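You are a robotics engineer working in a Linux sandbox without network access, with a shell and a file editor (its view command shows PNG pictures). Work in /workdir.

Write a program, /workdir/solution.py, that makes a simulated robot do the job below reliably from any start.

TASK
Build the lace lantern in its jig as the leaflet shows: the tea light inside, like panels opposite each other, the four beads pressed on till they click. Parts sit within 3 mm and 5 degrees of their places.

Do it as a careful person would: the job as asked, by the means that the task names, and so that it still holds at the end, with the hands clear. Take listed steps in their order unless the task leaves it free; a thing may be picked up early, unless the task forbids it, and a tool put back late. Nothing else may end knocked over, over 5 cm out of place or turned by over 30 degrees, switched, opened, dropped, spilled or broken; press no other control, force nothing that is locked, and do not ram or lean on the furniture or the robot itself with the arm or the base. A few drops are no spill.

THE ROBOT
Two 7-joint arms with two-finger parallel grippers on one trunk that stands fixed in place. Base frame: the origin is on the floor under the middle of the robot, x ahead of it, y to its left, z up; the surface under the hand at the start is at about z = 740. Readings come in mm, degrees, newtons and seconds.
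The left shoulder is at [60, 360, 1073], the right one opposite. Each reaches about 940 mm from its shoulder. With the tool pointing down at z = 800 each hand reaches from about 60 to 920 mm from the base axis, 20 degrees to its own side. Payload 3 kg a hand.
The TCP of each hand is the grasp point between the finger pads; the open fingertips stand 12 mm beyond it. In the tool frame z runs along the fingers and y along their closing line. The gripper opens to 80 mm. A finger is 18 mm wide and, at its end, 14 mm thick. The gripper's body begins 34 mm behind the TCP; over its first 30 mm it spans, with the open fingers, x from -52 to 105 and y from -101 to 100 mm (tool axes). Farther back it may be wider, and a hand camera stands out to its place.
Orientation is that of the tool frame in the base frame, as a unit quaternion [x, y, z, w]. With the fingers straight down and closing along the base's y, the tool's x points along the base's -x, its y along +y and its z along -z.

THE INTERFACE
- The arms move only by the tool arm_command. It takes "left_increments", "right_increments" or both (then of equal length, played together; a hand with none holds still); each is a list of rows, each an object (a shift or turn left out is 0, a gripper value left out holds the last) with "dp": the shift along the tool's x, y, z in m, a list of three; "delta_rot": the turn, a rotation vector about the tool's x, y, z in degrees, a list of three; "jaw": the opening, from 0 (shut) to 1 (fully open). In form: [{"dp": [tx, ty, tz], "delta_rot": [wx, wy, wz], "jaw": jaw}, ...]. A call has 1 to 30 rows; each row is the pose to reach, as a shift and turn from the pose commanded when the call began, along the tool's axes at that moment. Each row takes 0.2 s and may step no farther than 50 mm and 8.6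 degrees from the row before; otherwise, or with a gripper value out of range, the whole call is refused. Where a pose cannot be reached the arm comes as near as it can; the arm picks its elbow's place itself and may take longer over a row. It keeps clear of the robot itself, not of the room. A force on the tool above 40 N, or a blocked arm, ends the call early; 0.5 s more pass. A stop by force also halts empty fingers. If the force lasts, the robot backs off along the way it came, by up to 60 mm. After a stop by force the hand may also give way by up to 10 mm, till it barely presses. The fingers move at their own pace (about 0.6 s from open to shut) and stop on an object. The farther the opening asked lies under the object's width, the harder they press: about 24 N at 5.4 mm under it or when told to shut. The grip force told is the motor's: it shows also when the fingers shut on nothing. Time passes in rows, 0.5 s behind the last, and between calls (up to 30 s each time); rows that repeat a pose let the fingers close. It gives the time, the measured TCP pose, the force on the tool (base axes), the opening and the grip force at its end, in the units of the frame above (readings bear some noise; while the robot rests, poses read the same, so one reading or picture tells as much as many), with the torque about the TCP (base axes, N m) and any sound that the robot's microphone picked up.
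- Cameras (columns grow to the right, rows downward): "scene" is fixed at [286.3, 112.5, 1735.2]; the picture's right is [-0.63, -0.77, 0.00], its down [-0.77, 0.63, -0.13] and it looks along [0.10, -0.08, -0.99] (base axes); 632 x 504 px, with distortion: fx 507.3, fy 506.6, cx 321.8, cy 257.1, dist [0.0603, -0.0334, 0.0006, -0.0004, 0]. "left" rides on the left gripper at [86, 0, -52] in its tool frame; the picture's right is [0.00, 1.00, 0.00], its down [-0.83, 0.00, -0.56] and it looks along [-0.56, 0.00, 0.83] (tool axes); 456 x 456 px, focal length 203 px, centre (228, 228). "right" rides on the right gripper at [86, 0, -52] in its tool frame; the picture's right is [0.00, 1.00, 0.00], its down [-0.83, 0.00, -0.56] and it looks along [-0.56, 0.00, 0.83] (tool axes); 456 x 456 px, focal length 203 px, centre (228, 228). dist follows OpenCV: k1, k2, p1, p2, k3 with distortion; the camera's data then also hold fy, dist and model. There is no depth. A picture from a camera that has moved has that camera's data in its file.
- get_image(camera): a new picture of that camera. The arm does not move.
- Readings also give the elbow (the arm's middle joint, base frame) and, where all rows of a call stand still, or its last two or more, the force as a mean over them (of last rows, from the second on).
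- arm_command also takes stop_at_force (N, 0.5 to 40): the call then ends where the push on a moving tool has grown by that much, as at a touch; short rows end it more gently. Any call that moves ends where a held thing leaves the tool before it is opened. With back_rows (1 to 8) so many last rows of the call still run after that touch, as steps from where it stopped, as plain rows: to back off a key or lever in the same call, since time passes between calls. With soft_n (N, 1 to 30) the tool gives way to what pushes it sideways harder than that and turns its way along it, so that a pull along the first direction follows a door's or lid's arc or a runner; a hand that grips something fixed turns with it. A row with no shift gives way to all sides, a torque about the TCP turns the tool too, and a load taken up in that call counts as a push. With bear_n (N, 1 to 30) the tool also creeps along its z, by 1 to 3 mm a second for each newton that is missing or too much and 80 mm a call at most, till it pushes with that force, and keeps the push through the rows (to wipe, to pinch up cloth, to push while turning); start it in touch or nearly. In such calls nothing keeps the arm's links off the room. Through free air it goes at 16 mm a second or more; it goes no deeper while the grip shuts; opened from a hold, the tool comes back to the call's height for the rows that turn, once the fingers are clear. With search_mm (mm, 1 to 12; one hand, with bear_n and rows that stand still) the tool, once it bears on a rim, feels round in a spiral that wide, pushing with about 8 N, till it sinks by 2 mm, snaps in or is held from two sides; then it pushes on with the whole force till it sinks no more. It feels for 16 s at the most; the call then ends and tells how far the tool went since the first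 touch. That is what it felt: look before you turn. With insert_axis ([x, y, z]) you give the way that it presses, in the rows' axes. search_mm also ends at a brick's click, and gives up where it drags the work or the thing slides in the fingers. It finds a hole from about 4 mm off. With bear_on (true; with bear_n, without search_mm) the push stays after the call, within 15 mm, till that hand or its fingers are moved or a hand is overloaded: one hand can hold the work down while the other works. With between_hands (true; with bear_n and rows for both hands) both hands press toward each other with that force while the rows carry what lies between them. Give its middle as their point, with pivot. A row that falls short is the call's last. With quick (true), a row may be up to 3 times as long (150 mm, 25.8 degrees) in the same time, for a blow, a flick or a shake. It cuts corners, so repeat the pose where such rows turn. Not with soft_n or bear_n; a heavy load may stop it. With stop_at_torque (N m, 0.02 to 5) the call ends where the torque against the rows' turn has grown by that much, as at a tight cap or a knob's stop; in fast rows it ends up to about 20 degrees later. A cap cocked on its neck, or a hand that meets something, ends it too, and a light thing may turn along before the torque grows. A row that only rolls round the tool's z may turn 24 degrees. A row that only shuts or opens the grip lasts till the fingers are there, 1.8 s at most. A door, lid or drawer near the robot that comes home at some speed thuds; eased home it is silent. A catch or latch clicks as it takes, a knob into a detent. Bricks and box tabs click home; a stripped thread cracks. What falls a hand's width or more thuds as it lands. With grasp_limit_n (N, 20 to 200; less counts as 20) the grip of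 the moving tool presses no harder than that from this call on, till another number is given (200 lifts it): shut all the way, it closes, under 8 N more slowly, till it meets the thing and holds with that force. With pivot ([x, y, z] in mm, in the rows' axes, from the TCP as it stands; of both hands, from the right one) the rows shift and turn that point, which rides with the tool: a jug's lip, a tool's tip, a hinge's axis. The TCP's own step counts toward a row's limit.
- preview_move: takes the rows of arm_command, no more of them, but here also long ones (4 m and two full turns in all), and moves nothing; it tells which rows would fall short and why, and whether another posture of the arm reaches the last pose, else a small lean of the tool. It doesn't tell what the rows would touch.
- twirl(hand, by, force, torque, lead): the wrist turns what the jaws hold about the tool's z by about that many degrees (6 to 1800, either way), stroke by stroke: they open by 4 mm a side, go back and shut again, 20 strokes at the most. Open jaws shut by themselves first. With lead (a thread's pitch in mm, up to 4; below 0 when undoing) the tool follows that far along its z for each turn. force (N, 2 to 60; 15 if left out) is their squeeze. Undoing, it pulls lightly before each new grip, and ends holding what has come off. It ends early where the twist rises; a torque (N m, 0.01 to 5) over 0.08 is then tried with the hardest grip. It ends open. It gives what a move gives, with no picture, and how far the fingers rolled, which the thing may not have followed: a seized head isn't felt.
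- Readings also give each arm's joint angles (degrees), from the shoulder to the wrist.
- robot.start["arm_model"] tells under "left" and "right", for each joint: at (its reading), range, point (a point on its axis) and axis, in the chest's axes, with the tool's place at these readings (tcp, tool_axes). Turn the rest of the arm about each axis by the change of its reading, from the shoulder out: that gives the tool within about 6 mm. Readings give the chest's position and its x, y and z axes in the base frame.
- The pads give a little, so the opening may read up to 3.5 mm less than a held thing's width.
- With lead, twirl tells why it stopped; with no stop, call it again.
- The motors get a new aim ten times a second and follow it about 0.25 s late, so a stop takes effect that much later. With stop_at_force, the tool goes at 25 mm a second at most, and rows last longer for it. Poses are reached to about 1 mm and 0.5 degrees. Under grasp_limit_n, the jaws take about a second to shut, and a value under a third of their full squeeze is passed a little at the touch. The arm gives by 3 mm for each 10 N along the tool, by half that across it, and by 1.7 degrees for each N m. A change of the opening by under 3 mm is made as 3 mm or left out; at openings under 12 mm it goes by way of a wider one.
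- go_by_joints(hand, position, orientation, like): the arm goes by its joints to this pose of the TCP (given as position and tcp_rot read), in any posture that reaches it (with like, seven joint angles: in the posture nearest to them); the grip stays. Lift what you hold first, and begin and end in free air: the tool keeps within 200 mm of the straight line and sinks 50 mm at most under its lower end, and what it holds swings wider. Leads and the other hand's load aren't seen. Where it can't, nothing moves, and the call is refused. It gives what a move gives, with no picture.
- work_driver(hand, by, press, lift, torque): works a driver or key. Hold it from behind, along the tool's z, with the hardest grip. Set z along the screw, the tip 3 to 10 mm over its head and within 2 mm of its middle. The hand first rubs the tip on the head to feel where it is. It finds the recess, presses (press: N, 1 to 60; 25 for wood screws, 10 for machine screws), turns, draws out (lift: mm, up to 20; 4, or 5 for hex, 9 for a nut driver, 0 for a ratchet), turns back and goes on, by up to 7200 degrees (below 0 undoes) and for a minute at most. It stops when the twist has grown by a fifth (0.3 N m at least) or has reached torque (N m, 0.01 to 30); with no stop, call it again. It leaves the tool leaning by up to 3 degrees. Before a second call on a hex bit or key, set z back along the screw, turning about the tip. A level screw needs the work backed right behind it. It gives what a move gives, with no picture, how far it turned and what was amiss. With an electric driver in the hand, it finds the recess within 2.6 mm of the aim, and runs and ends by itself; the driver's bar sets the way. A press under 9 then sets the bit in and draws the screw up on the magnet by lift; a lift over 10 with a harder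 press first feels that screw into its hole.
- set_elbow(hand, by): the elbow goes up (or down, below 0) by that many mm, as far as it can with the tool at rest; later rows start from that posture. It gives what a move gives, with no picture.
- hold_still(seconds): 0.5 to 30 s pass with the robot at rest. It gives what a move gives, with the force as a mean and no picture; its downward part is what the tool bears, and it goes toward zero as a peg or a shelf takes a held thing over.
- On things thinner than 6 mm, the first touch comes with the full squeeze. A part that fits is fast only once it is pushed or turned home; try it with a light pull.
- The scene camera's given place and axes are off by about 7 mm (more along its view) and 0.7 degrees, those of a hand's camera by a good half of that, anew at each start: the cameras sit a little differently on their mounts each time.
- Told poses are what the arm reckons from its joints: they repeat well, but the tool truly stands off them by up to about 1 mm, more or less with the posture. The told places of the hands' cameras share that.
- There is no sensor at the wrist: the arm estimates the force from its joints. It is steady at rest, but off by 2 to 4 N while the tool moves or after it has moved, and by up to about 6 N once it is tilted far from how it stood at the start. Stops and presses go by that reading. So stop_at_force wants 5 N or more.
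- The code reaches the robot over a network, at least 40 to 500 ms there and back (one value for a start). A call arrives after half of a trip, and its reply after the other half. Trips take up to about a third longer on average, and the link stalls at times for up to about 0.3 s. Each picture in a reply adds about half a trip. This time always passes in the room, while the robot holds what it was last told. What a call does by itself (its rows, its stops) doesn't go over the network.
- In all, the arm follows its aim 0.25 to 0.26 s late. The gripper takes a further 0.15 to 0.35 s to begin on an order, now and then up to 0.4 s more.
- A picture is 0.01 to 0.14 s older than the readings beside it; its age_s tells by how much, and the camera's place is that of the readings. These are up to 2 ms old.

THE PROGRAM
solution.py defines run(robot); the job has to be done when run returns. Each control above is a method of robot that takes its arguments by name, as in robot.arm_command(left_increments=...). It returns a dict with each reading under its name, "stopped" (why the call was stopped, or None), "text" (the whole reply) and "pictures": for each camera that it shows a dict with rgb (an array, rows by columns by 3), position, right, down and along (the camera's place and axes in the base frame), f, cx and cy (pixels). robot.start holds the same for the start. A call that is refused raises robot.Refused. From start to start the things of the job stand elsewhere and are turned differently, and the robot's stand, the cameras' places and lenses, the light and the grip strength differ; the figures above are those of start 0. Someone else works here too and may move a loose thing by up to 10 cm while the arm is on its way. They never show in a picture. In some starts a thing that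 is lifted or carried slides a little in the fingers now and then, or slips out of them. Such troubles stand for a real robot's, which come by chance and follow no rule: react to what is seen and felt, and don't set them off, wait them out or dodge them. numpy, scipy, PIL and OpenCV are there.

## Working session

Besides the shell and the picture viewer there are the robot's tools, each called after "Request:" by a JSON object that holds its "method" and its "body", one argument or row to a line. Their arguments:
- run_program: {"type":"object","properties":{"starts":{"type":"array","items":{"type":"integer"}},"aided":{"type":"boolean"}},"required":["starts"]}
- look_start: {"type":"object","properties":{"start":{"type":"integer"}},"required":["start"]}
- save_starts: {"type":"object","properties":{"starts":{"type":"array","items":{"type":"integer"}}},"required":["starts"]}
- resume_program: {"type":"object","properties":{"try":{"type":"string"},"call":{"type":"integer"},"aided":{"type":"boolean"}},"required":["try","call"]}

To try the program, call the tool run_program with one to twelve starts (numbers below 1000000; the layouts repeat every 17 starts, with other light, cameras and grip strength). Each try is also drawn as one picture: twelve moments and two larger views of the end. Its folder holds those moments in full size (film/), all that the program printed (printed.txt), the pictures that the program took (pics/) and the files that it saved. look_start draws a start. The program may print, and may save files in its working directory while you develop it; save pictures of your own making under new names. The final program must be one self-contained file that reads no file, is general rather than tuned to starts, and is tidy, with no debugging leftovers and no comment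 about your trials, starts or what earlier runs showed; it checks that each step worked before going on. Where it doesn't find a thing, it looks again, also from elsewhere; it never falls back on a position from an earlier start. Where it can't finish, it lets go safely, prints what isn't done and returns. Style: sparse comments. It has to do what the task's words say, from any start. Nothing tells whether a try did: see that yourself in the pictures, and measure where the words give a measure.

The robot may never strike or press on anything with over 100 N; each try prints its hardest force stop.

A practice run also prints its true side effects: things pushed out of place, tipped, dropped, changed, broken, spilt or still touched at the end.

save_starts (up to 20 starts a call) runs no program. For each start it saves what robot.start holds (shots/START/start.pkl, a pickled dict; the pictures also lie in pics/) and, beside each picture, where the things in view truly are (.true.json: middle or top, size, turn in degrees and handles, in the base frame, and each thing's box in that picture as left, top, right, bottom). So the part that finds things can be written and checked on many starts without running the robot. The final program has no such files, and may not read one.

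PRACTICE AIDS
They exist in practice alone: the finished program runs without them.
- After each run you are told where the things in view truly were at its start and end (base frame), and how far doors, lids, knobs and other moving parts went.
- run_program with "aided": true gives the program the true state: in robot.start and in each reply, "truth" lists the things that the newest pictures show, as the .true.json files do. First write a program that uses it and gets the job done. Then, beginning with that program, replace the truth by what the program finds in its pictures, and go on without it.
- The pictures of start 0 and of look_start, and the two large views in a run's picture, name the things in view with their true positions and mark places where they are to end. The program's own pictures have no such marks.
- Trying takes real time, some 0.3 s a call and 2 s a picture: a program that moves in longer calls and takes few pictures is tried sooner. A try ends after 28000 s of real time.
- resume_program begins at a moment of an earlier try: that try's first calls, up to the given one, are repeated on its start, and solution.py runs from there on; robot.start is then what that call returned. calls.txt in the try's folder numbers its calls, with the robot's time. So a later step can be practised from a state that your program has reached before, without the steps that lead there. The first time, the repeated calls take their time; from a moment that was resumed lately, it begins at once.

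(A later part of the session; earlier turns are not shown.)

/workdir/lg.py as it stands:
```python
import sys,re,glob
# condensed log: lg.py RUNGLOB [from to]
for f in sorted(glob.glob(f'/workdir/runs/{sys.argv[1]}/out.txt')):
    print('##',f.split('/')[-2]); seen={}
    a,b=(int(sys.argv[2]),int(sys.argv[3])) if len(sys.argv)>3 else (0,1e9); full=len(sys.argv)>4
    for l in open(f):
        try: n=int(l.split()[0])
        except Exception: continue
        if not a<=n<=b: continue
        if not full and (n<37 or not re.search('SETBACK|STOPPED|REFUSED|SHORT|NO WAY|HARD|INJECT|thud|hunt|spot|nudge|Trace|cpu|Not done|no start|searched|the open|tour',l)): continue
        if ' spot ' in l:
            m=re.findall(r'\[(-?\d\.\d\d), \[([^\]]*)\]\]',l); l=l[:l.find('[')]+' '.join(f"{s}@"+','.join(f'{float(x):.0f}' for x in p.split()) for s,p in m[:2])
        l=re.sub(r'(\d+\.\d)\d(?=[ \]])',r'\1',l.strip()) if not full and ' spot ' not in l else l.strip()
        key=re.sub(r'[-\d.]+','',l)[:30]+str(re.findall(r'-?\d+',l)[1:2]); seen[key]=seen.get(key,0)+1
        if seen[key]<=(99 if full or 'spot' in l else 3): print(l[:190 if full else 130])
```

Request:
{"method": "run_program", "body": {
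  "starts": [138,139,140,141,142,143,144,145,146,147]
}}

```text
start 138: the program ran to its end; ended at 974 s after 613 calls; force stops 0; side effects: none; picture: runs/038_start138/film.png
truly, at the start (base frame, mm): lantern post middle [664.0, 165.0, 813.0], turned -90.0 degrees; lantern post middle [664.0, 225.0, 813.0], turned -90.0 degrees; lantern post middle [604.0, 165.0, 813.0], turned -90.0 degrees; lantern post middle [604.0, 225.0, 813.0], turned -90.0 degrees; pink lace panel middle [679.0, -125.0, 796.0], turned -90.0 degrees; pink lace panel middle [575.0, -125.0, 796.0], turned -90.0 degrees; teal lace panel middle [627.0, -125.0, 796.0], turned -90.0 degrees; teal lace panel middle [523.0, -125.0, 796.0], turned -90.0 degrees; battery tea light middle [475.0, 132.0, 767.0], turned 69.0 degrees; lantern top frame middle [494.0, 265.0, 760.0], turned -90.0 degrees; lantern roof middle [475.0, -251.0, 771.0], turned -33.0 degrees; pearl end bead middle [689.0, 11.0, 757.0], turned 169.0 degrees; pearl end bead middle [439.0, -179.0, 757.0], turned 117.0 degrees; pearl end bead middle [520.0, -44.0, 757.0], turned 76.0 degrees; pearl end bead middle [422.0, -70.0, 757.0], turned -9.0 degrees; lantern base middle [604.0, 35.0, 757.0], turned -90.0 degrees
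truly, at the end (base frame, mm): lantern post middle [562.0, -6.0, 817.0], turned -90.0 degrees; lantern post middle [646.0, 78.0, 817.0], turned 179.0 degrees; lantern post middle [646.0, -6.0, 817.0], turned -90.0 degrees; lantern post middle [562.0, 78.0, 817.0], turned -90.0 degrees; pink lace panel middle [646.0, 36.0, 814.0], turned -90.0 degrees; pink lace panel middle [562.0, 36.0, 814.0], turned -90.0 degrees; teal lace panel middle [604.0, 79.0, 814.0], turned 180.0 degrees; teal lace panel middle [604.0, -6.0, 814.0], turned -180.0 degrees; lantern top frame middle [604.0, 36.0, 868.0], turned -90.0 degrees; lantern roof middle [604.0, 35.0, 888.0], turned -90.0 degrees; pearl end bead middle [562.0, -6.0, 881.0], turned 53.0 degrees; pearl end bead middle [562.0, 78.0, 882.0], turned 116.0 degrees; pearl end bead middle [646.0, -6.0, 881.0], turned -29.0 degrees; pearl end bead middle [646.0, 78.0, 881.0], turned 22.0 degrees
The lantern is built.

start 139: the program ran to its end; ended at 1137 s after 616 calls; force stops 0; side effects: none; picture: runs/038_start139/film.png
truly, at the start (base frame, mm): lantern post middle [614.0, 165.0, 813.0], turned -90.0 degrees; lantern post middle [614.0, 225.0, 813.0], turned -90.0 degrees; lantern post middle [554.0, 165.0, 813.0], turned -90.0 degrees; lantern post middle [554.0, 225.0, 813.0], turned -90.0 degrees; pink lace panel middle [629.0, -125.0, 796.0], turned -90.0 degrees; pink lace panel middle [525.0, -125.0, 796.0], turned -90.0 degrees; teal lace panel middle [577.0, -125.0, 796.0], turned -90.0 degrees; teal lace panel middle [473.0, -125.0, 796.0], turned -90.0 degrees; battery tea light middle [504.0, 133.0, 767.0], turned -172.0 degrees; lantern top frame middle [444.0, 265.0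, 760.0], turned -90.0 degrees; lantern roof middle [547.0, -261.0, 771.0], turned -19.0 degrees; pearl end bead middle [368.0, -171.0, 757.0], turned 5.0 degrees; pearl end bead middle [444.0, -37.0, 757.0], turned 99.0 degrees; pearl end bead middle [355.0, -28.0, 749.0], turned 117.0 degrees; pearl end bead middle [397.0, -288.0, 757.0], turned 147.0 degrees; lantern base middle [554.0, 35.0, 757.0], turned -90.0 degrees
truly, at the end (base frame, mm): lantern post middle [512.0, 77.0, 817.0], turned -90.0 degrees; lantern post middle [512.0, -7.0, 817.0], turned 0.0 degrees; lantern post middle [596.0, 77.0, 817.0], turned -91.0 degrees; lantern post middle [596.0, -7.0, 817.0], turned -91.0 degrees; pink lace panel middle [596.0, 35.0, 814.0], turned -90.0 degrees; pink lace panel middle [512.0, 34.0, 814.0], turned -90.0 degrees; teal lace panel middle [555.0, 78.0, 814.0], turned -180.0 degrees; teal lace panel middle [554.0, -7.0, 814.0], turned -180.0 degrees; lantern top frame middle [554.0, 36.0, 868.0], turned -180.0 degrees; lantern roof middle [554.0, 36.0, 888.0], turned 0.0 degrees; pearl end bead middle [512.0, -7.0, 881.0], turned 53.0 degrees; pearl end bead middle [596.0, -7.0, 882.0], turned 113.0 degrees; pearl end bead middle [512.0, 77.0, 882.0], turned -109.0 degrees; pearl end bead middle [596.0, 77.0, 881.0], turned -127.0 degrees
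The lantern is built.

start 140: the program ran to its end; ended at 901 s after 595 calls; force stops 0; side effects: none; picture: runs/038_start140/film.png
truly, at the start (base frame, mm): lantern post middle [564.0, 165.0, 813.0], turned -90.0 degrees; lantern post middle [564.0, 225.0, 813.0], turned -90.0 degrees; lantern post middle [504.0, 165.0, 813.0], turned -90.0 degrees; lantern post middle [504.0, 225.0, 813.0], turned -90.0 degrees; pink lace panel middle [579.0, -125.0, 796.0], turned -90.0 degrees; pink lace panel middle [475.0, -125.0, 796.0], turned -90.0 degrees; teal lace panel middle [527.0, -125.0, 796.0], turned -90.0 degrees; teal lace panel middle [423.0, -125.0, 796.0], turned -90.0 degrees; battery tea light middle [409.0, 159.0, 767.0], turned 53.0 degrees; lantern top frame middle [394.0, 265.0, 760.0], turned -90.0 degrees; lantern roof middle [548.0, -258.0, 771.0], turned 179.0 degrees; pearl end bead middle [595.0, -31.0, 757.0], turned 68.0 degrees; pearl end bead middle [339.0, -138.0, 757.0], turned 75.0 degrees; pearl end bead middle [430.0, -60.0, 757.0], turned -12.0 degrees; pearl end bead middle [500.0, -93.0, 757.0], turned -66.0 degrees; lantern base middle [504.0, 35.0, 757.0], turned -90.0 degrees
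truly, at the end (base frame, mm): lantern post middle [463.0, 78.0, 817.0], turned -90.0 degrees; lantern post middle [547.0, -6.0, 817.0], turned -91.0 degrees; lantern post middle [547.0, 79.0, 817.0], turned -90.0 degrees; lantern post middle [463.0, -6.0, 817.0], turned -91.0 degrees; pink lace panel middle [547.0, 36.0, 814.0], turned -90.0 degrees; pink lace panel middle [463.0, 37.0, 814.0], turned -90.0 degrees; teal lace panel middle [506.0, 78.0, 814.0], turned 180.0 degrees; teal lace panel middle [505.0, -6.0, 814.0], turned 180.0 degrees; lantern top frame middle [505.0, 36.0, 868.0], turned 179.0 degrees; lantern roof middle [506.0, 37.0, 888.0], turned 179.0 degrees; pearl end bead middle [547.0, -6.0, 881.0], turned 126.0 degrees; pearl end bead middle [547.0, 79.0, 882.0], turned 116.0 degrees; pearl end bead middle [463.0, -6.0, 882.0], turned 26.0 degrees; pearl end bead middle [463.0, 78.0, 881.0], turned -64.0 degrees
The lantern is built.

start 141: the program ran to its end; ended at 981 s after 570 calls; force stops 0; side effects: none; picture: runs/038_start141/film.png
truly, at the start (base frame, mm): lantern post middle [514.0, 65.0, 813.0], turned -90.0 degrees; lantern post middle [514.0, 125.0, 813.0], turned -90.0 degrees; lantern post middle [454.0, 65.0, 813.0], turned -90.0 degrees; lantern post middle [454.0, 125.0, 813.0], turned -90.0 degrees; pink lace panel middle [529.0, -225.0, 796.0], turned -90.0 degrees; pink lace panel middle [425.0, -225.0, 796.0], turned -90.0 degrees; teal lace panel middle [477.0, -225.0, 796.0], turned -90.0 degrees; teal lace panel middle [373.0, -225.0, 796.0], turned -90.0 degrees; battery tea light middle [357.0, -45.0, 767.0], turned 95.0 degrees; lantern top frame middle [344.0, 165.0,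 760.0], turned -90.0 degrees; lantern roof middle [415.0, -379.0, 771.0], turned 125.0 degrees; pearl end bead middle [519.0, -302.0, 757.0], turned -176.0 degrees; pearl end bead middle [443.0, -150.0, 757.0], turned 104.0 degrees; pearl end bead middle [328.0, -273.0, 757.0], turned -130.0 degrees; lantern leaflet middle [727.0, -47.0, 873.0], turned -84.0 degrees; lantern base middle [454.0, -65.0, 757.0], turned -90.0 degrees
truly, at the end (base frame, mm): lantern post middle [413.0, -22.0, 817.0], turned -90.0 degrees; lantern post middle [413.0, -106.0, 817.0], turned -90.0 degrees; lantern post middle [497.0, -22.0, 817.0], turned -90.0 degrees; lantern post middle [498.0, -106.0, 817.0], turned -90.0 degrees; pink lace panel middle [413.0, -64.0, 814.0], turned -90.0 degrees; teal lace panel middle [456.0, -22.0, 814.0], turned 180.0 degrees; teal lace panel middle [456.0, -107.0, 814.0], turned 180.0 degrees; lantern top frame middle [455.0, -64.0, 868.0], turned -90.0 degrees; lantern roof middle [455.0, -64.0, 888.0], turned -180.0 degrees; pearl end bead middle [498.0, -106.0, 882.0], turned -146.0 degrees; pearl end bead middle [497.0, -22.0, 881.0], turned -3.0 degrees; pearl end bead middle [413.0, -106.0, 881.0], turned -17.0 degrees; pearl end bead middle [413.0, -22.0, 882.0], turned -70.0 degrees
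The lantern is built.

start 142: the program ran to its end; ended at 951 s after 632 calls; force stops 0; side effects: none; picture: runs/038_start142/film.png
truly, at the start (base frame, mm): lantern post middle [614.0, 165.0, 813.0], turned -90.0 degrees; lantern post middle [614.0, 225.0, 813.0], turned -90.0 degrees; lantern post middle [554.0, 165.0, 813.0], turned -90.0 degrees; lantern post middle [554.0, 225.0, 813.0], turned -90.0 degrees; pink lace panel middle [629.0, -125.0, 796.0], turned -90.0 degrees; pink lace panel middle [525.0, -125.0, 796.0], turned -90.0 degrees; teal lace panel middle [577.0, -125.0, 796.0], turned -90.0 degrees; teal lace panel middle [473.0, -125.0, 796.0], turned -90.0 degrees; battery tea light middle [437.0, 146.0, 767.0], turned 132.0 degrees; lantern top frame middle [444.0, 265.0, 760.0], turned -90.0 degrees; lantern roof middle [480.0, -261.0, 771.0], turned 14.0 degrees; pearl end bead middle [635.0, -225.0, 757.0], turned 4.0 degrees; pearl end bead middle [719.0, 93.0, 748.0], turned 59.0 degrees; pearl end bead middle [355.0, 2.0, 749.0], turned -99.0 degrees; pearl end bead middle [542.0, -54.0, 757.0], turned 178.0 degrees; lantern base middle [554.0, 35.0, 757.0], turned -90.0 degrees
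truly, at the end (base frame, mm): lantern post middle [513.0, 77.0, 817.0], turned -90.0 degrees; lantern post middle [513.0, -6.0, 817.0], turned -89.0 degrees; lantern post middle [597.0, 77.0, 817.0], turned -90.0 degrees; lantern post middle [597.0, -6.0, 817.0], turned -90.0 degrees; pink lace panel middle [597.0, 36.0, 814.0], turned -90.0 degrees; pink lace panel middle [513.0, 35.0, 814.0], turned -90.0 degrees; teal lace panel middle [556.0, 77.0, 814.0], turned 180.0 degrees; teal lace panel middle [555.0, -6.0, 814.0], turned 180.0 degrees; lantern top frame middle [554.0, 36.0, 868.0], turned 180.0 degrees; lantern roof middle [554.0, 37.0, 888.0], turned 0.0 degrees; pearl end bead middle [597.0, -6.0, 882.0], turned 34.0 degrees; pearl end bead middle [597.0, 77.0, 881.0], turned 24.0 degrees; pearl end bead middle [513.0, 77.0, 882.0], turned 170.0 degrees; pearl end bead middle [513.0, -6.0, 881.0], turned 102.0 degrees
The lantern is built.

start 143: the program ran to its end; ended at 945 s after 480 calls; force stops 0; side effects: none; picture: runs/038_start143/film.png
truly, at the start (base frame, mm): lantern post middle [514.0, 115.0, 813.0], turned -90.0 degrees; lantern post middle [514.0, 175.0, 813.0], turned -90.0 degrees; lantern post middle [454.0, 115.0, 813.0], turned -90.0 degrees; lantern post middle [454.0, 175.0, 813.0], turned -90.0 degrees; pink lace panel middle [529.0, -175.0, 796.0], turned -90.0 degrees; pink lace panel middle [425.0, -175.0, 796.0], turned -90.0 degrees; teal lace panel middle [477.0, -175.0, 796.0], turned -90.0 degrees; teal lace panel middle [373.0, -175.0, 796.0], turned -90.0 degrees; battery tea light middle [358.0, 91.0, 767.0], turned -41.0 degrees; lantern top frame middle [344.0, 215.0, 760.0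], turned -90.0 degrees; lantern roof middle [482.0, -297.0, 771.0], turned -85.0 degrees; pearl end bead middle [265.0, -71.0, 757.0], turned -86.0 degrees; pearl end bead middle [279.0, 10.0, 757.0], turned -95.0 degrees; pearl end bead middle [290.0, 67.0, 757.0], turned -32.0 degrees; pearl end bead middle [552.0, -257.0, 757.0], turned 21.0 degrees; lantern leaflet middle [721.0, -20.0, 873.0], turned -81.0 degrees
truly, at the end (base frame, mm): lantern post middle [413.0, 95.0, 765.0], turned 89.0 degrees; lantern post middle [495.0, -57.0, 817.0], turned -91.0 degrees; lantern post middle [497.0, 27.0, 817.0], turned -91.0 degrees; lantern post middle [411.0, -56.0, 817.0], turned -91.0 degrees; pink lace panel middle [496.0, -14.0, 814.0], turned -91.0 degrees; pink lace panel middle [517.0, 288.0, 749.0], turned -29.0 degrees; teal lace panel middle [477.0, -175.0, 796.0], turned -90.0 degrees; teal lace panel middle [373.0, -175.0, 796.0], turned -90.0 degrees; battery tea light middle [453.0, -13.0, 779.0], turned -41.0 degrees; lantern top frame middle [344.0, 215.0, 760.0], turned -90.0 degrees; lantern roof middle [482.0, -297.0, 771.0], turned -85.0 degrees; pearl end bead middle [265.0, -71.0, 757.0], turned -86.0 degrees; pearl end bead middle [279.0, 10.0, 757.0], turned -95.0 degrees; pearl end bead middle [290.0, 67.0, 757.0], turned -32.0 degrees; pearl end bead middle [552.0, -257.0, 757.0], turned 21.0 degrees
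Not done: pink panel, teal panel, teal panel, frame, bead, bead, bead, bead, roof

start 144: the program ran to its end; ended at 973 s after 572 calls; force stops 0; side effects: none; picture: runs/038_start144/film.png
truly, at the start (base frame, mm): lantern post middle [514.0, 165.0, 813.0], turned -90.0 degrees; lantern post middle [514.0, 225.0, 813.0], turned -90.0 degrees; lantern post middle [454.0, 165.0, 813.0], turned -90.0 degrees; lantern post middle [454.0, 225.0, 813.0], turned -90.0 degrees; pink lace panel middle [529.0, -125.0, 796.0], turned -90.0 degrees; pink lace panel middle [425.0, -125.0, 796.0], turned -90.0 degrees; teal lace panel middle [477.0, -125.0, 796.0], turned -90.0 degrees; teal lace panel middle [373.0, -125.0, 796.0], turned -90.0 degrees; battery tea light middle [373.0, 143.0, 767.0], turned 22.0 degrees; lantern top frame middle [344.0, 265.0, 760.0], turned -90.0 degrees; lantern roof middle [467.0, -266.0, 771.0], turned -103.0 degrees; pearl end bead middle [303.0, -260.0, 757.0], turned -154.0 degrees; pearl end bead middle [309.0, 91.0, 757.0], turned -148.0 degrees; pearl end bead middle [448.0, -125.0, 757.0], turned -164.0 degrees; pearl end bead middle [379.0, -59.0, 757.0], turned 133.0 degrees; lantern base middle [454.0, 35.0, 757.0], turned -90.0 degrees
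truly, at the end (base frame, mm): lantern post middle [412.0, -6.0, 817.0], turned -90.0 degrees; lantern post middle [496.0, -6.0, 817.0], turned -90.0 degrees; lantern post middle [412.0, 78.0, 817.0], turned -90.0 degrees; lantern post middle [496.0, 78.0, 817.0], turned -90.0 degrees; pink lace panel middle [496.0, 36.0, 814.0], turned -90.0 degrees; pink lace panel middle [412.0, 36.0, 814.0], turned -90.0 degrees; teal lace panel middle [455.0, 78.0, 814.0], turned 0.0 degrees; teal lace panel middle [454.0, -6.0, 814.0], turned 180.0 degrees; lantern top frame middle [455.0, 36.0, 868.0], turned -90.0 degrees; lantern roof middle [455.0, 37.0, 888.0], turned -90.0 degrees; pearl end bead middle [412.0, 78.0, 881.0], turned -123.0 degrees; pearl end bead middle [496.0, -6.0, 881.0], turned -178.0 degrees; pearl end bead middle [496.0, 78.0, 881.0], turned -75.0 degrees; pearl end bead middle [412.0, -6.0, 881.0], turned 89.0 degrees
The lantern is built.

start 145: the program ran to its end; ended at 970 s after 526 calls; force stops 0; side effects: none; picture: runs/038_start145/film.png
truly, at the start (base frame, mm): lantern post middle [514.0, 115.0, 813.0], turned -90.0 degrees; lantern post middle [514.0, 175.0, 813.0], turned -90.0 degrees; lantern post middle [454.0, 115.0, 813.0], turned -90.0 degrees; lantern post middle [454.0, 175.0, 813.0], turned -90.0 degrees; pink lace panel middle [529.0, -175.0, 796.0], turned -90.0 degrees; pink lace panel middle [425.0, -175.0, 796.0], turned -90.0 degrees; teal lace panel middle [477.0, -175.0, 796.0], turned -90.0 degrees; teal lace panel middle [373.0, -175.0, 796.0], turned -90.0 degrees; battery tea light middle [347.0, -21.0, 767.0], turned 158.0 degrees; lantern top frame middle [344.0, 215.0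, 760.0], turned -90.0 degrees; lantern roof middle [356.0, -327.0, 771.0], turned -4.0 degrees; pearl end bead middle [275.0, -255.0, 757.0], turned 133.0 degrees; pearl end bead middle [336.0, -188.0, 757.0], turned 90.0 degrees; pearl end bead middle [282.0, 59.0, 757.0], turned 165.0 degrees; pearl end bead middle [557.0, -129.0, 757.0], turned -96.0 degrees; lantern leaflet middle [730.0, 6.0, 873.0], turned -96.0 degrees
truly, at the end (base frame, mm): lantern post middle [412.0, 27.0, 817.0], turned -90.0 degrees; lantern post middle [413.0, -57.0, 817.0], turned -89.0 degrees; lantern post middle [496.0, 28.0, 817.0], turned -90.0 degrees; lantern post middle [497.0, -56.0, 817.0], turned -87.0 degrees; pink lace panel middle [412.0, -14.0, 814.0], turned -89.0 degrees; teal lace panel middle [454.0, 28.0, 814.0], turned -180.0 degrees; teal lace panel middle [455.0, -56.0, 814.0], turned -180.0 degrees; lantern top frame middle [454.0, -14.0, 868.0], turned -90.0 degrees; lantern roof middle [454.0, -14.0, 888.0], turned 90.0 degrees; pearl end bead middle [412.0, 28.0, 881.0], turned 134.0 degrees; pearl end bead middle [496.0, 28.0, 881.0], turned 164.0 degrees; pearl end bead middle [413.0, -57.0, 881.0], turned 151.0 degrees; pearl end bead middle [497.0, -56.0, 881.0], turned -13.0 degrees
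The lantern is built.

start 146: the program ran to its end; ended at 933 s after 594 calls; force stops 0; side effects: none; picture: runs/038_start146/film.png
truly, at the start (base frame, mm): lantern post middle [514.0, 115.0, 813.0], turned -90.0 degrees; lantern post middle [514.0, 175.0, 813.0], turned -90.0 degrees; lantern post middle [454.0, 115.0, 813.0], turned -90.0 degrees; lantern post middle [454.0, 175.0, 813.0], turned -90.0 degrees; pink lace panel middle [529.0, -175.0, 796.0], turned -90.0 degrees; pink lace panel middle [425.0, -175.0, 796.0], turned -90.0 degrees; teal lace panel middle [477.0, -175.0, 796.0], turned -90.0 degrees; teal lace panel middle [373.0, -175.0, 796.0], turned -90.0 degrees; battery tea light middle [346.0, 48.0, 767.0], turned 132.0 degrees; lantern top frame middle [344.0, 215.0, 760.0], turned -90.0 degrees; lantern roof middle [372.0, -345.0, 771.0], turned 55.0 degrees; pearl end bead middle [562.0, 156.0, 757.0], turned -93.0 degrees; pearl end bead middle [580.0, -190.0, 748.0], turned 99.0 degrees; pearl end bead middle [523.0, -288.0, 757.0], turned 70.0 degrees; pearl end bead middle [366.0, -236.0, 757.0], turned 6.0 degrees; lantern leaflet middle [730.0, -108.0, 873.0], turned -99.0 degrees
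truly, at the end (base frame, mm): lantern post middle [412.0, -57.0, 817.0], turned -90.0 degrees; lantern post middle [496.0, 27.0, 817.0], turned -180.0 degrees; lantern post middle [496.0, -57.0, 817.0], turned -90.0 degrees; lantern post middle [412.0, 27.0, 817.0], turned -89.0 degrees; pink lace panel middle [412.0, -15.0, 814.0], turned -90.0 degrees; teal lace panel middle [454.0, 28.0, 814.0], turned 180.0 degrees; teal lace panel middle [454.0, -57.0, 814.0], turned -180.0 degrees; lantern top frame middle [454.0, -15.0, 868.0], turned -90.0 degrees; lantern roof middle [454.0, -15.0, 888.0], turned 180.0 degrees; pearl end bead middle [412.0, -57.0, 881.0], turned -154.0 degrees; pearl end bead middle [496.0, 27.0, 881.0], turned 155.0 degrees; pearl end bead middle [497.0, -57.0, 882.0], turned 113.0 degrees; pearl end bead middle [412.0, 27.0, 881.0], turned 52.0 degrees
The lantern is built.

start 147: the program ran to its end; ended at 939 s after 533 calls; force stops 0; side effects: none; picture: runs/038_start147/film.png
truly, at the start (base frame, mm): lantern post middle [614.0, 115.0, 813.0], turned -90.0 degrees; lantern post middle [614.0, 175.0, 813.0], turned -90.0 degrees; lantern post middle [554.0, 115.0, 813.0], turned -90.0 degrees; lantern post middle [554.0, 175.0, 813.0], turned -90.0 degrees; pink lace panel middle [629.0, -175.0, 796.0], turned -90.0 degrees; pink lace panel middle [525.0, -175.0, 796.0], turned -90.0 degrees; teal lace panel middle [577.0, -175.0, 796.0], turned -90.0 degrees; teal lace panel middle [473.0, -175.0, 796.0], turned -90.0 degrees; battery tea light middle [424.0, 21.0, 767.0], turned 54.0 degrees; lantern top frame middle [444.0, 215.0, 760.0], turned -90.0 degrees; lantern roof middle [530.0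, -334.0, 771.0], turned -71.0 degrees; pearl end bead middle [517.0, 136.0, 757.0], turned 162.0 degrees; pearl end bead middle [366.0, 84.0, 757.0], turned 169.0 degrees; pearl end bead middle [389.0, -179.0, 757.0], turned -153.0 degrees; pearl end bead middle [661.0, -233.0, 757.0], turned 122.0 degrees; lantern leaflet middle [815.0, -87.0, 873.0], turned -93.0 degrees
truly, at the end (base frame, mm): lantern post middle [513.0, 27.0, 817.0], turned -90.0 degrees; lantern post middle [513.0, -57.0, 817.0], turned -90.0 degrees; lantern post middle [597.0, 27.0, 817.0], turned -90.0 degrees; lantern post middle [597.0, -56.0, 817.0], turned -90.0 degrees; pink lace panel middle [596.0, -15.0, 814.0], turned -90.0 degrees; pink lace panel middle [512.0, -15.0, 814.0], turned -90.0 degrees; teal lace panel middle [555.0, 28.0, 814.0], turned -180.0 degrees; teal lace panel middle [555.0, -57.0, 814.0], turned 180.0 degrees; lantern top frame middle [554.0, -15.0, 868.0], turned -90.0 degrees; lantern roof middle [554.0, -14.0, 888.0], turned 0.0 degrees; pearl end bead middle [513.0, 27.0, 882.0], turned 102.0 degrees; pearl end bead middle [597.0, 27.0, 881.0], turned 165.0 degrees; pearl end bead middle [513.0, -57.0, 881.0], turned -108.0 degrees; pearl end bead middle [596.0, -56.0, 882.0], turned -149.0 degrees
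The lantern is built.
```

```bash
cd /workdir; python3 lg.py '038_start143' 130 500 full | grep -v 'NO WAY' | cut -c1-200 | head -120
```

```text
## 038_start143
133 check post 0.59 [-0.33 0.07 -1.01 -0.66 0.27 -0.82]
133 placed 0.59
133 == post 256.60
139 plan post left 1.97 34 [ -0.25 129.6 47.23] grip [-0. 0. 84.5] lean [0.19 0.03]
143 hover 0.47 0.56 [ 1.55 1.25 -0.07 -0.4 0.16 0.03] nearby [0.36, [ 4.81 -17.74 -0.01]]
146 grip 15.90 [-0.64 0.08 -0.78 0.16 0.02 -0.08]
151 watch 10.64 10.64 [ 178.24 -194.76 155.52] [ 9. 22. 2. 110. 46. 74. -133.]
154 held 0.43 [-1.27 -0.47 0.77 -0.16 -0.14 0.56] 0.41 [-2.01 -0.44 1.2 -0.2 0.26 0.36]
157 held 0.42 [-0.4 -0.56 0.08 -0.15 0.22 -0.12] 0.41 [-0.81 -0.55 0.29 -0.18 0.48 -0.3 ]
161 height -1.09
165 check post 0.57 [-0.06 0.22 -0.76 -0.53 0.16 0.11]
165 placed 0.57
165 == post 311.00
171 plan post left 1.92 34 [ 60.13 130.03 46.87] grip [-0. 0. 84.5] lean [0.26 0.03]
175 hover 0.46 0.59 [ 1.23 0.59 -0.04 -0.28 0.44 0.73] nearby [0.37, [ 3.21 -15.64 -0.01]]
178 grip 15.90 [-0.08 0.16 0.19 -0.12 -0.09 -0.17]
183 watch 10.61 10.61 [ 94.93 -193.88 155.84] [ 10. 11. 4. 128. 49. 69. -136.]
186 held 0.44 [-2.1 -0.58 0.24 -0.11 -0.56 0.4 ] 0.43 [-2.96 -0.53 0.53 -0.14 -0.17 0.06]
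189 held 0.40 [-0.45 -0.58 -0.11 -0.05 0.29 -0.23] 0.39 [-1.24 -0.56 -1.57 -0.04 1.25 -0.49]
193 height -0.74
197 check post 0.57 [ 0.13 0.13 -0.62 -0.06 0.38 -0.08]
197 placed 0.57
197 == pink panel 362.80
203 plan pink panel right 2.09 21 [ 74.83 -158.68 29.43] grip [ 0. 0. 86.5] lean [0.42 0.03]
206 hover 0.50 0.53 [ 0.19 -1.06 0.02 -0.06 -0.26 0.3 ] nearby [0.47, [ 0.92 21.03 -0. ]]
209 grip 1.60 [-0.22 -0.48 0.36 -0.2 -0.38 -0.17]
214 watch 6.67 6.71 [112.49 262.89 214.34] [ 8. 4. 1. 128. 54. 67. -126.]
217 held 0.34 [ 0.37 -0.41 -0.35 -0.14 -0.07 -0.05] 0.37 [ 0.76 -0.49 -5.01 -0.27 11.23 -0.01]
220 held 0.34 [ 0.43 -0.14 -0.27 -0.15 0.12 -0.06] 0.39 [ 1.52 -0.14 -2.88 -0.13 5.17 -0.04]
220 check post 0.44 [ 0.23 0.06 0.55 0.88 0.38 -2.56]
220 check post 0.50 [-0.05 -0.09 0.13 -0.23 0.01 -1.41]
225 height 2.97
229 check pink panel 0.61 [ 0.38 1.34 0.41 -0.4 0.08 -0.71]
229 placed 0.61
229 == pink panel 421.10
234 plan pink panel right 2.59 21 [ -27.76 -160.01 29.46] grip [ 0. -0. 86.5] lean [1.39 0.03]
237 hover 0.45 0.53 [-0.56 -0.33 0.01 -0.02 -0.07 -1.25] nearby [0.47, [ 0.27 17.79 0.01]]
241 grip 1.80 [ 0.38 0.31 0.36 -0.27 -0.05 -0.27]
246 watch 6.67 6.67 [ 28.36 263.14 213.92] [ 12. -9. -1. 143. 55. 64. -127.]
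249 held 0.36 [ 0.08 -0.37 -0.16 -0.13 -0.13 0. ] 0.44 [ 0.57 -0.39 -7.06 -0.25 6.54 -0.09]
252 held 0.39 [ 0.1 -0.48 0.22 -0.16 0. -0.1 ] 0.44 [ 1.8 -0.51 2.64 -0.1 -14.28 0.03]
252 check post 0.38 [ 0.32 0.21 0.26 -3.58 0.46 -0.15]
252 check post 0.48 [ 0.12 0.01 0.01 -0.17 0.04 -1.75]
259 no start 89.14
262 held 0.30 [-0.34 -0.39 0.04 -0.27 -0.12 -0.14] 0.36 [ -0.31 -0.44 -0.74 -0.1 -10.31 -0.08]
265 held 0.38 [-0.11 -0.15 -0.18 -0.1 -0.11 0.06] 0.45 [ 0.67 -0.17 -3.12 -0.12 -9.49 0.09]
265 check post 0.44 [ 0.36 0.11 0.1 -0.28 0.46 -1.84]
265 check post 0.42 [ 0.29 -0.08 0.08 -0.36 -0.1 -1.13]
267 SHORT right [ 49. 14. 2. 118. -19. 74. -28.]
267 SETBACK pink panel the arm fell short
275 STOPPED right stopped in row 3 (right hand): it sank and bears again, or is held from two sides; the commanded pose is now t [ -31.22 -157.79 72.24]
289 spot pink panel 0.60@-30,-133,-18,-1,-1,90 0.58@-32,-133,78,127,126,2
289 plan pink panel right 5.58 21 [ -30.47 -133.08 29.94] grip [ 0. -0. 86.5] lean [1.16 0.03]
292 hover 0.60 0.44 [ 0.18 -0.14 0.02 -0.1 -0.38 0.45] nearby [0.45, [ 0.62 -5.44 0.01]]
295 grip 1.60 [ 0.04 0.12 -0.65 -0.16 0.02 -0.04]
300 watch 6.68 6.68 [ 28.57 263.19 213.98] [ 12. -9. -0. 143. 55. 64. -127.]
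303 held 0.35 [ 0.24 -0.37 -0.13 -0.13 0.04 -0.02] 0.44 [ 1.03 -0.36 -5.03 -0.13 5.56 -0.01]
306 held 0.48 [ 0.13 -0.62 -0.11 -0.12 -0.02 -0.07] 0.46 [ 1.8 -0.67 0.73 -0.06 -5.33 0.02]
306 check post 0.40 [ 0.36 -0.02 0.38 0.55 0.28 -1.93]
306 check post 0.45 [ 0.07 -0.15 -0.01 -0.29 0.09 -1.57]
309 held 0.46 [ 0.06 -0.38 0.47 -0.2 0.04 -0.13] 0.47 [-0.2 -0.38 -0.43 -0.26 1.71 -0.14]
312 held 0.42 [-0.13 -0.03 0.2 -0.22 -0.19 -0.14] 0.41 [ 0.32 -0.09 -0.58 -0.08 -9.99 -0.04]
312 check post 0.44 [ 0.34 0.22 0.1 -2.14 0.21 -1.4 ]
312 check post 0.45 [ 0.03 0.1 -0.03 -0.01 0.05 -1.61]
316 height 40.33
319 held 0.20 [-0.18 -0.14 0.05 0.06 -0.14 -0.04] 0.29 [ -0.68 -0.26 -7.27 0.19 -10.44 0.11]
322 held 0.28 [-0.02 -0.4 0.21 0.12 -0.05 0.02] 0.26 [ -0.22 -0.55 10.53 0.43 -13.87 0.15]
322 check post 0.40 [ 0.36 0.19 0.1 -2.26 0.25 -1.09]
322 check post 0.48 [ 0.03 0.14 0.11 -0.32 -0.17 -1.76]
331 height 10.40
341 check pink panel 0.16 [-0.32 1.54 0.03 -0.21 -0.25 -0.7 ]
341 placed 0.16
341 SETBACK pink panel it does not sit in its place
353 spot pink panel 0.31@-52,58,113,98,111,-34 0.22@-42,8,0,-1,-0,87
353 plan pink panel right 10.06 21 [-48.18 28.91 75.07] grip [-20.43 0. 89.05] lean [17.5 20. ]
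359 hover 0.31 0.50 [ 5.26 -0.35 0. 0. -0.16 -7.6 ] nearby [0.19, [ 92.25 -72.1 -0.02]]
362 grip 0.00 [-0.48 -0.13 -0.38 0.03 0.01 -0.3 ]
363 SETBACK pink panel the fingers did not get it
376 spot pink panel 0.34@-45,1,37,-29,-29,-84
376 plan pink panel left 9.61 21 [-45.52 30.32 75.09] grip [-21.7 -0. 89.39] lean [27.45 10. ]
380 hover 0.34 0.36 [2.61 0.77 0. 0.03 0.25 0.78] nearby [0.40, [46.97 52.02 -0.01]]
384 grip 0.00 [ 0.11 -0.14 -0.02 -0.31 0.04 0.3 ]
385 SETBACK pink panel the fingers did not get it
398 spot pink panel 0.32@-45,3,37,-29,-29,-84
398 plan pink panel left 12.36 21 [-45.29 31.63 75.11] grip [-21.7 0. 89.39] lean [27.4 10. ]
402 hover 0.32 0.48 [ 2.21 1.38 -0. -0.01 0.28 1.3 ] nearby [0.42, [48.71 47.15 -0.02]]
405 grip 0.00 [-0.19 0. 0.09 0.16 0.08 -0.2 ]
406 SETBACK pink panel the fingers did not get it
419 spot pink panel 0.33@-45,1,37,-29,-30,-84
419 plan pink panel right 12.98 21 [-45.76 29.81 75.09] grip [-20.43 -0. 89.05] lean [17.37 20. ]
426 hover 0.33 0.49 [ 2.93 -1.42 -0.01 0. -0.24 -3.35] nearby
429 grip 0.00 [-0.02 -0.33 -0.64 -0.14 0.36 0.13]
430 SETBACK pink panel the fingers did not get it
443 spot pink panel 0.34@-45,1,37,-29,-29,-85
443 into the open pink panel [-45.5 29.72 75.07] 7.42
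443 plan pink panel left 7.42 21 [-45.5 29.72 75.07] grip [30.05 0. 84.57] lean [32.75 27.99]
447 hover 0.34 0.51 [ 2.55 -1.98 -0. 0.01 -0.3 -2.14] nearby [0.25, [ 74.41 -44.76 0.01]]
450 grip 1.30 [-0.19 -0.43 -0.07 -0.16 -0.28 0.34]
470 spot pink panel 0.52@40,260,-12,31,113,110 0.15@38,328,-18,0,1,59
470 plan pink panel left 13.32 80 [ 64.13 301.98 -13.98] grip [-0. 16.05 87.72] lean [37.9 50. ]
472 hover 0.52 0.49 [ 3.26 2.67 -0.15 0.08 0.04 0.63] nearby [0.50, [ 2.92 2.83 -0.21]]
476 grip 0.00 [-2.96 -0.07 3.4 -0.15 -0.24 -0.16]
477 SETBACK pink panel the fingers did not get it
477 == clearing the hands 939.70
480 Not done: pink panel, teal panel, teal panel, frame, bead, bead, bead, bead, roof
480 cpu 86.79 298.23
```

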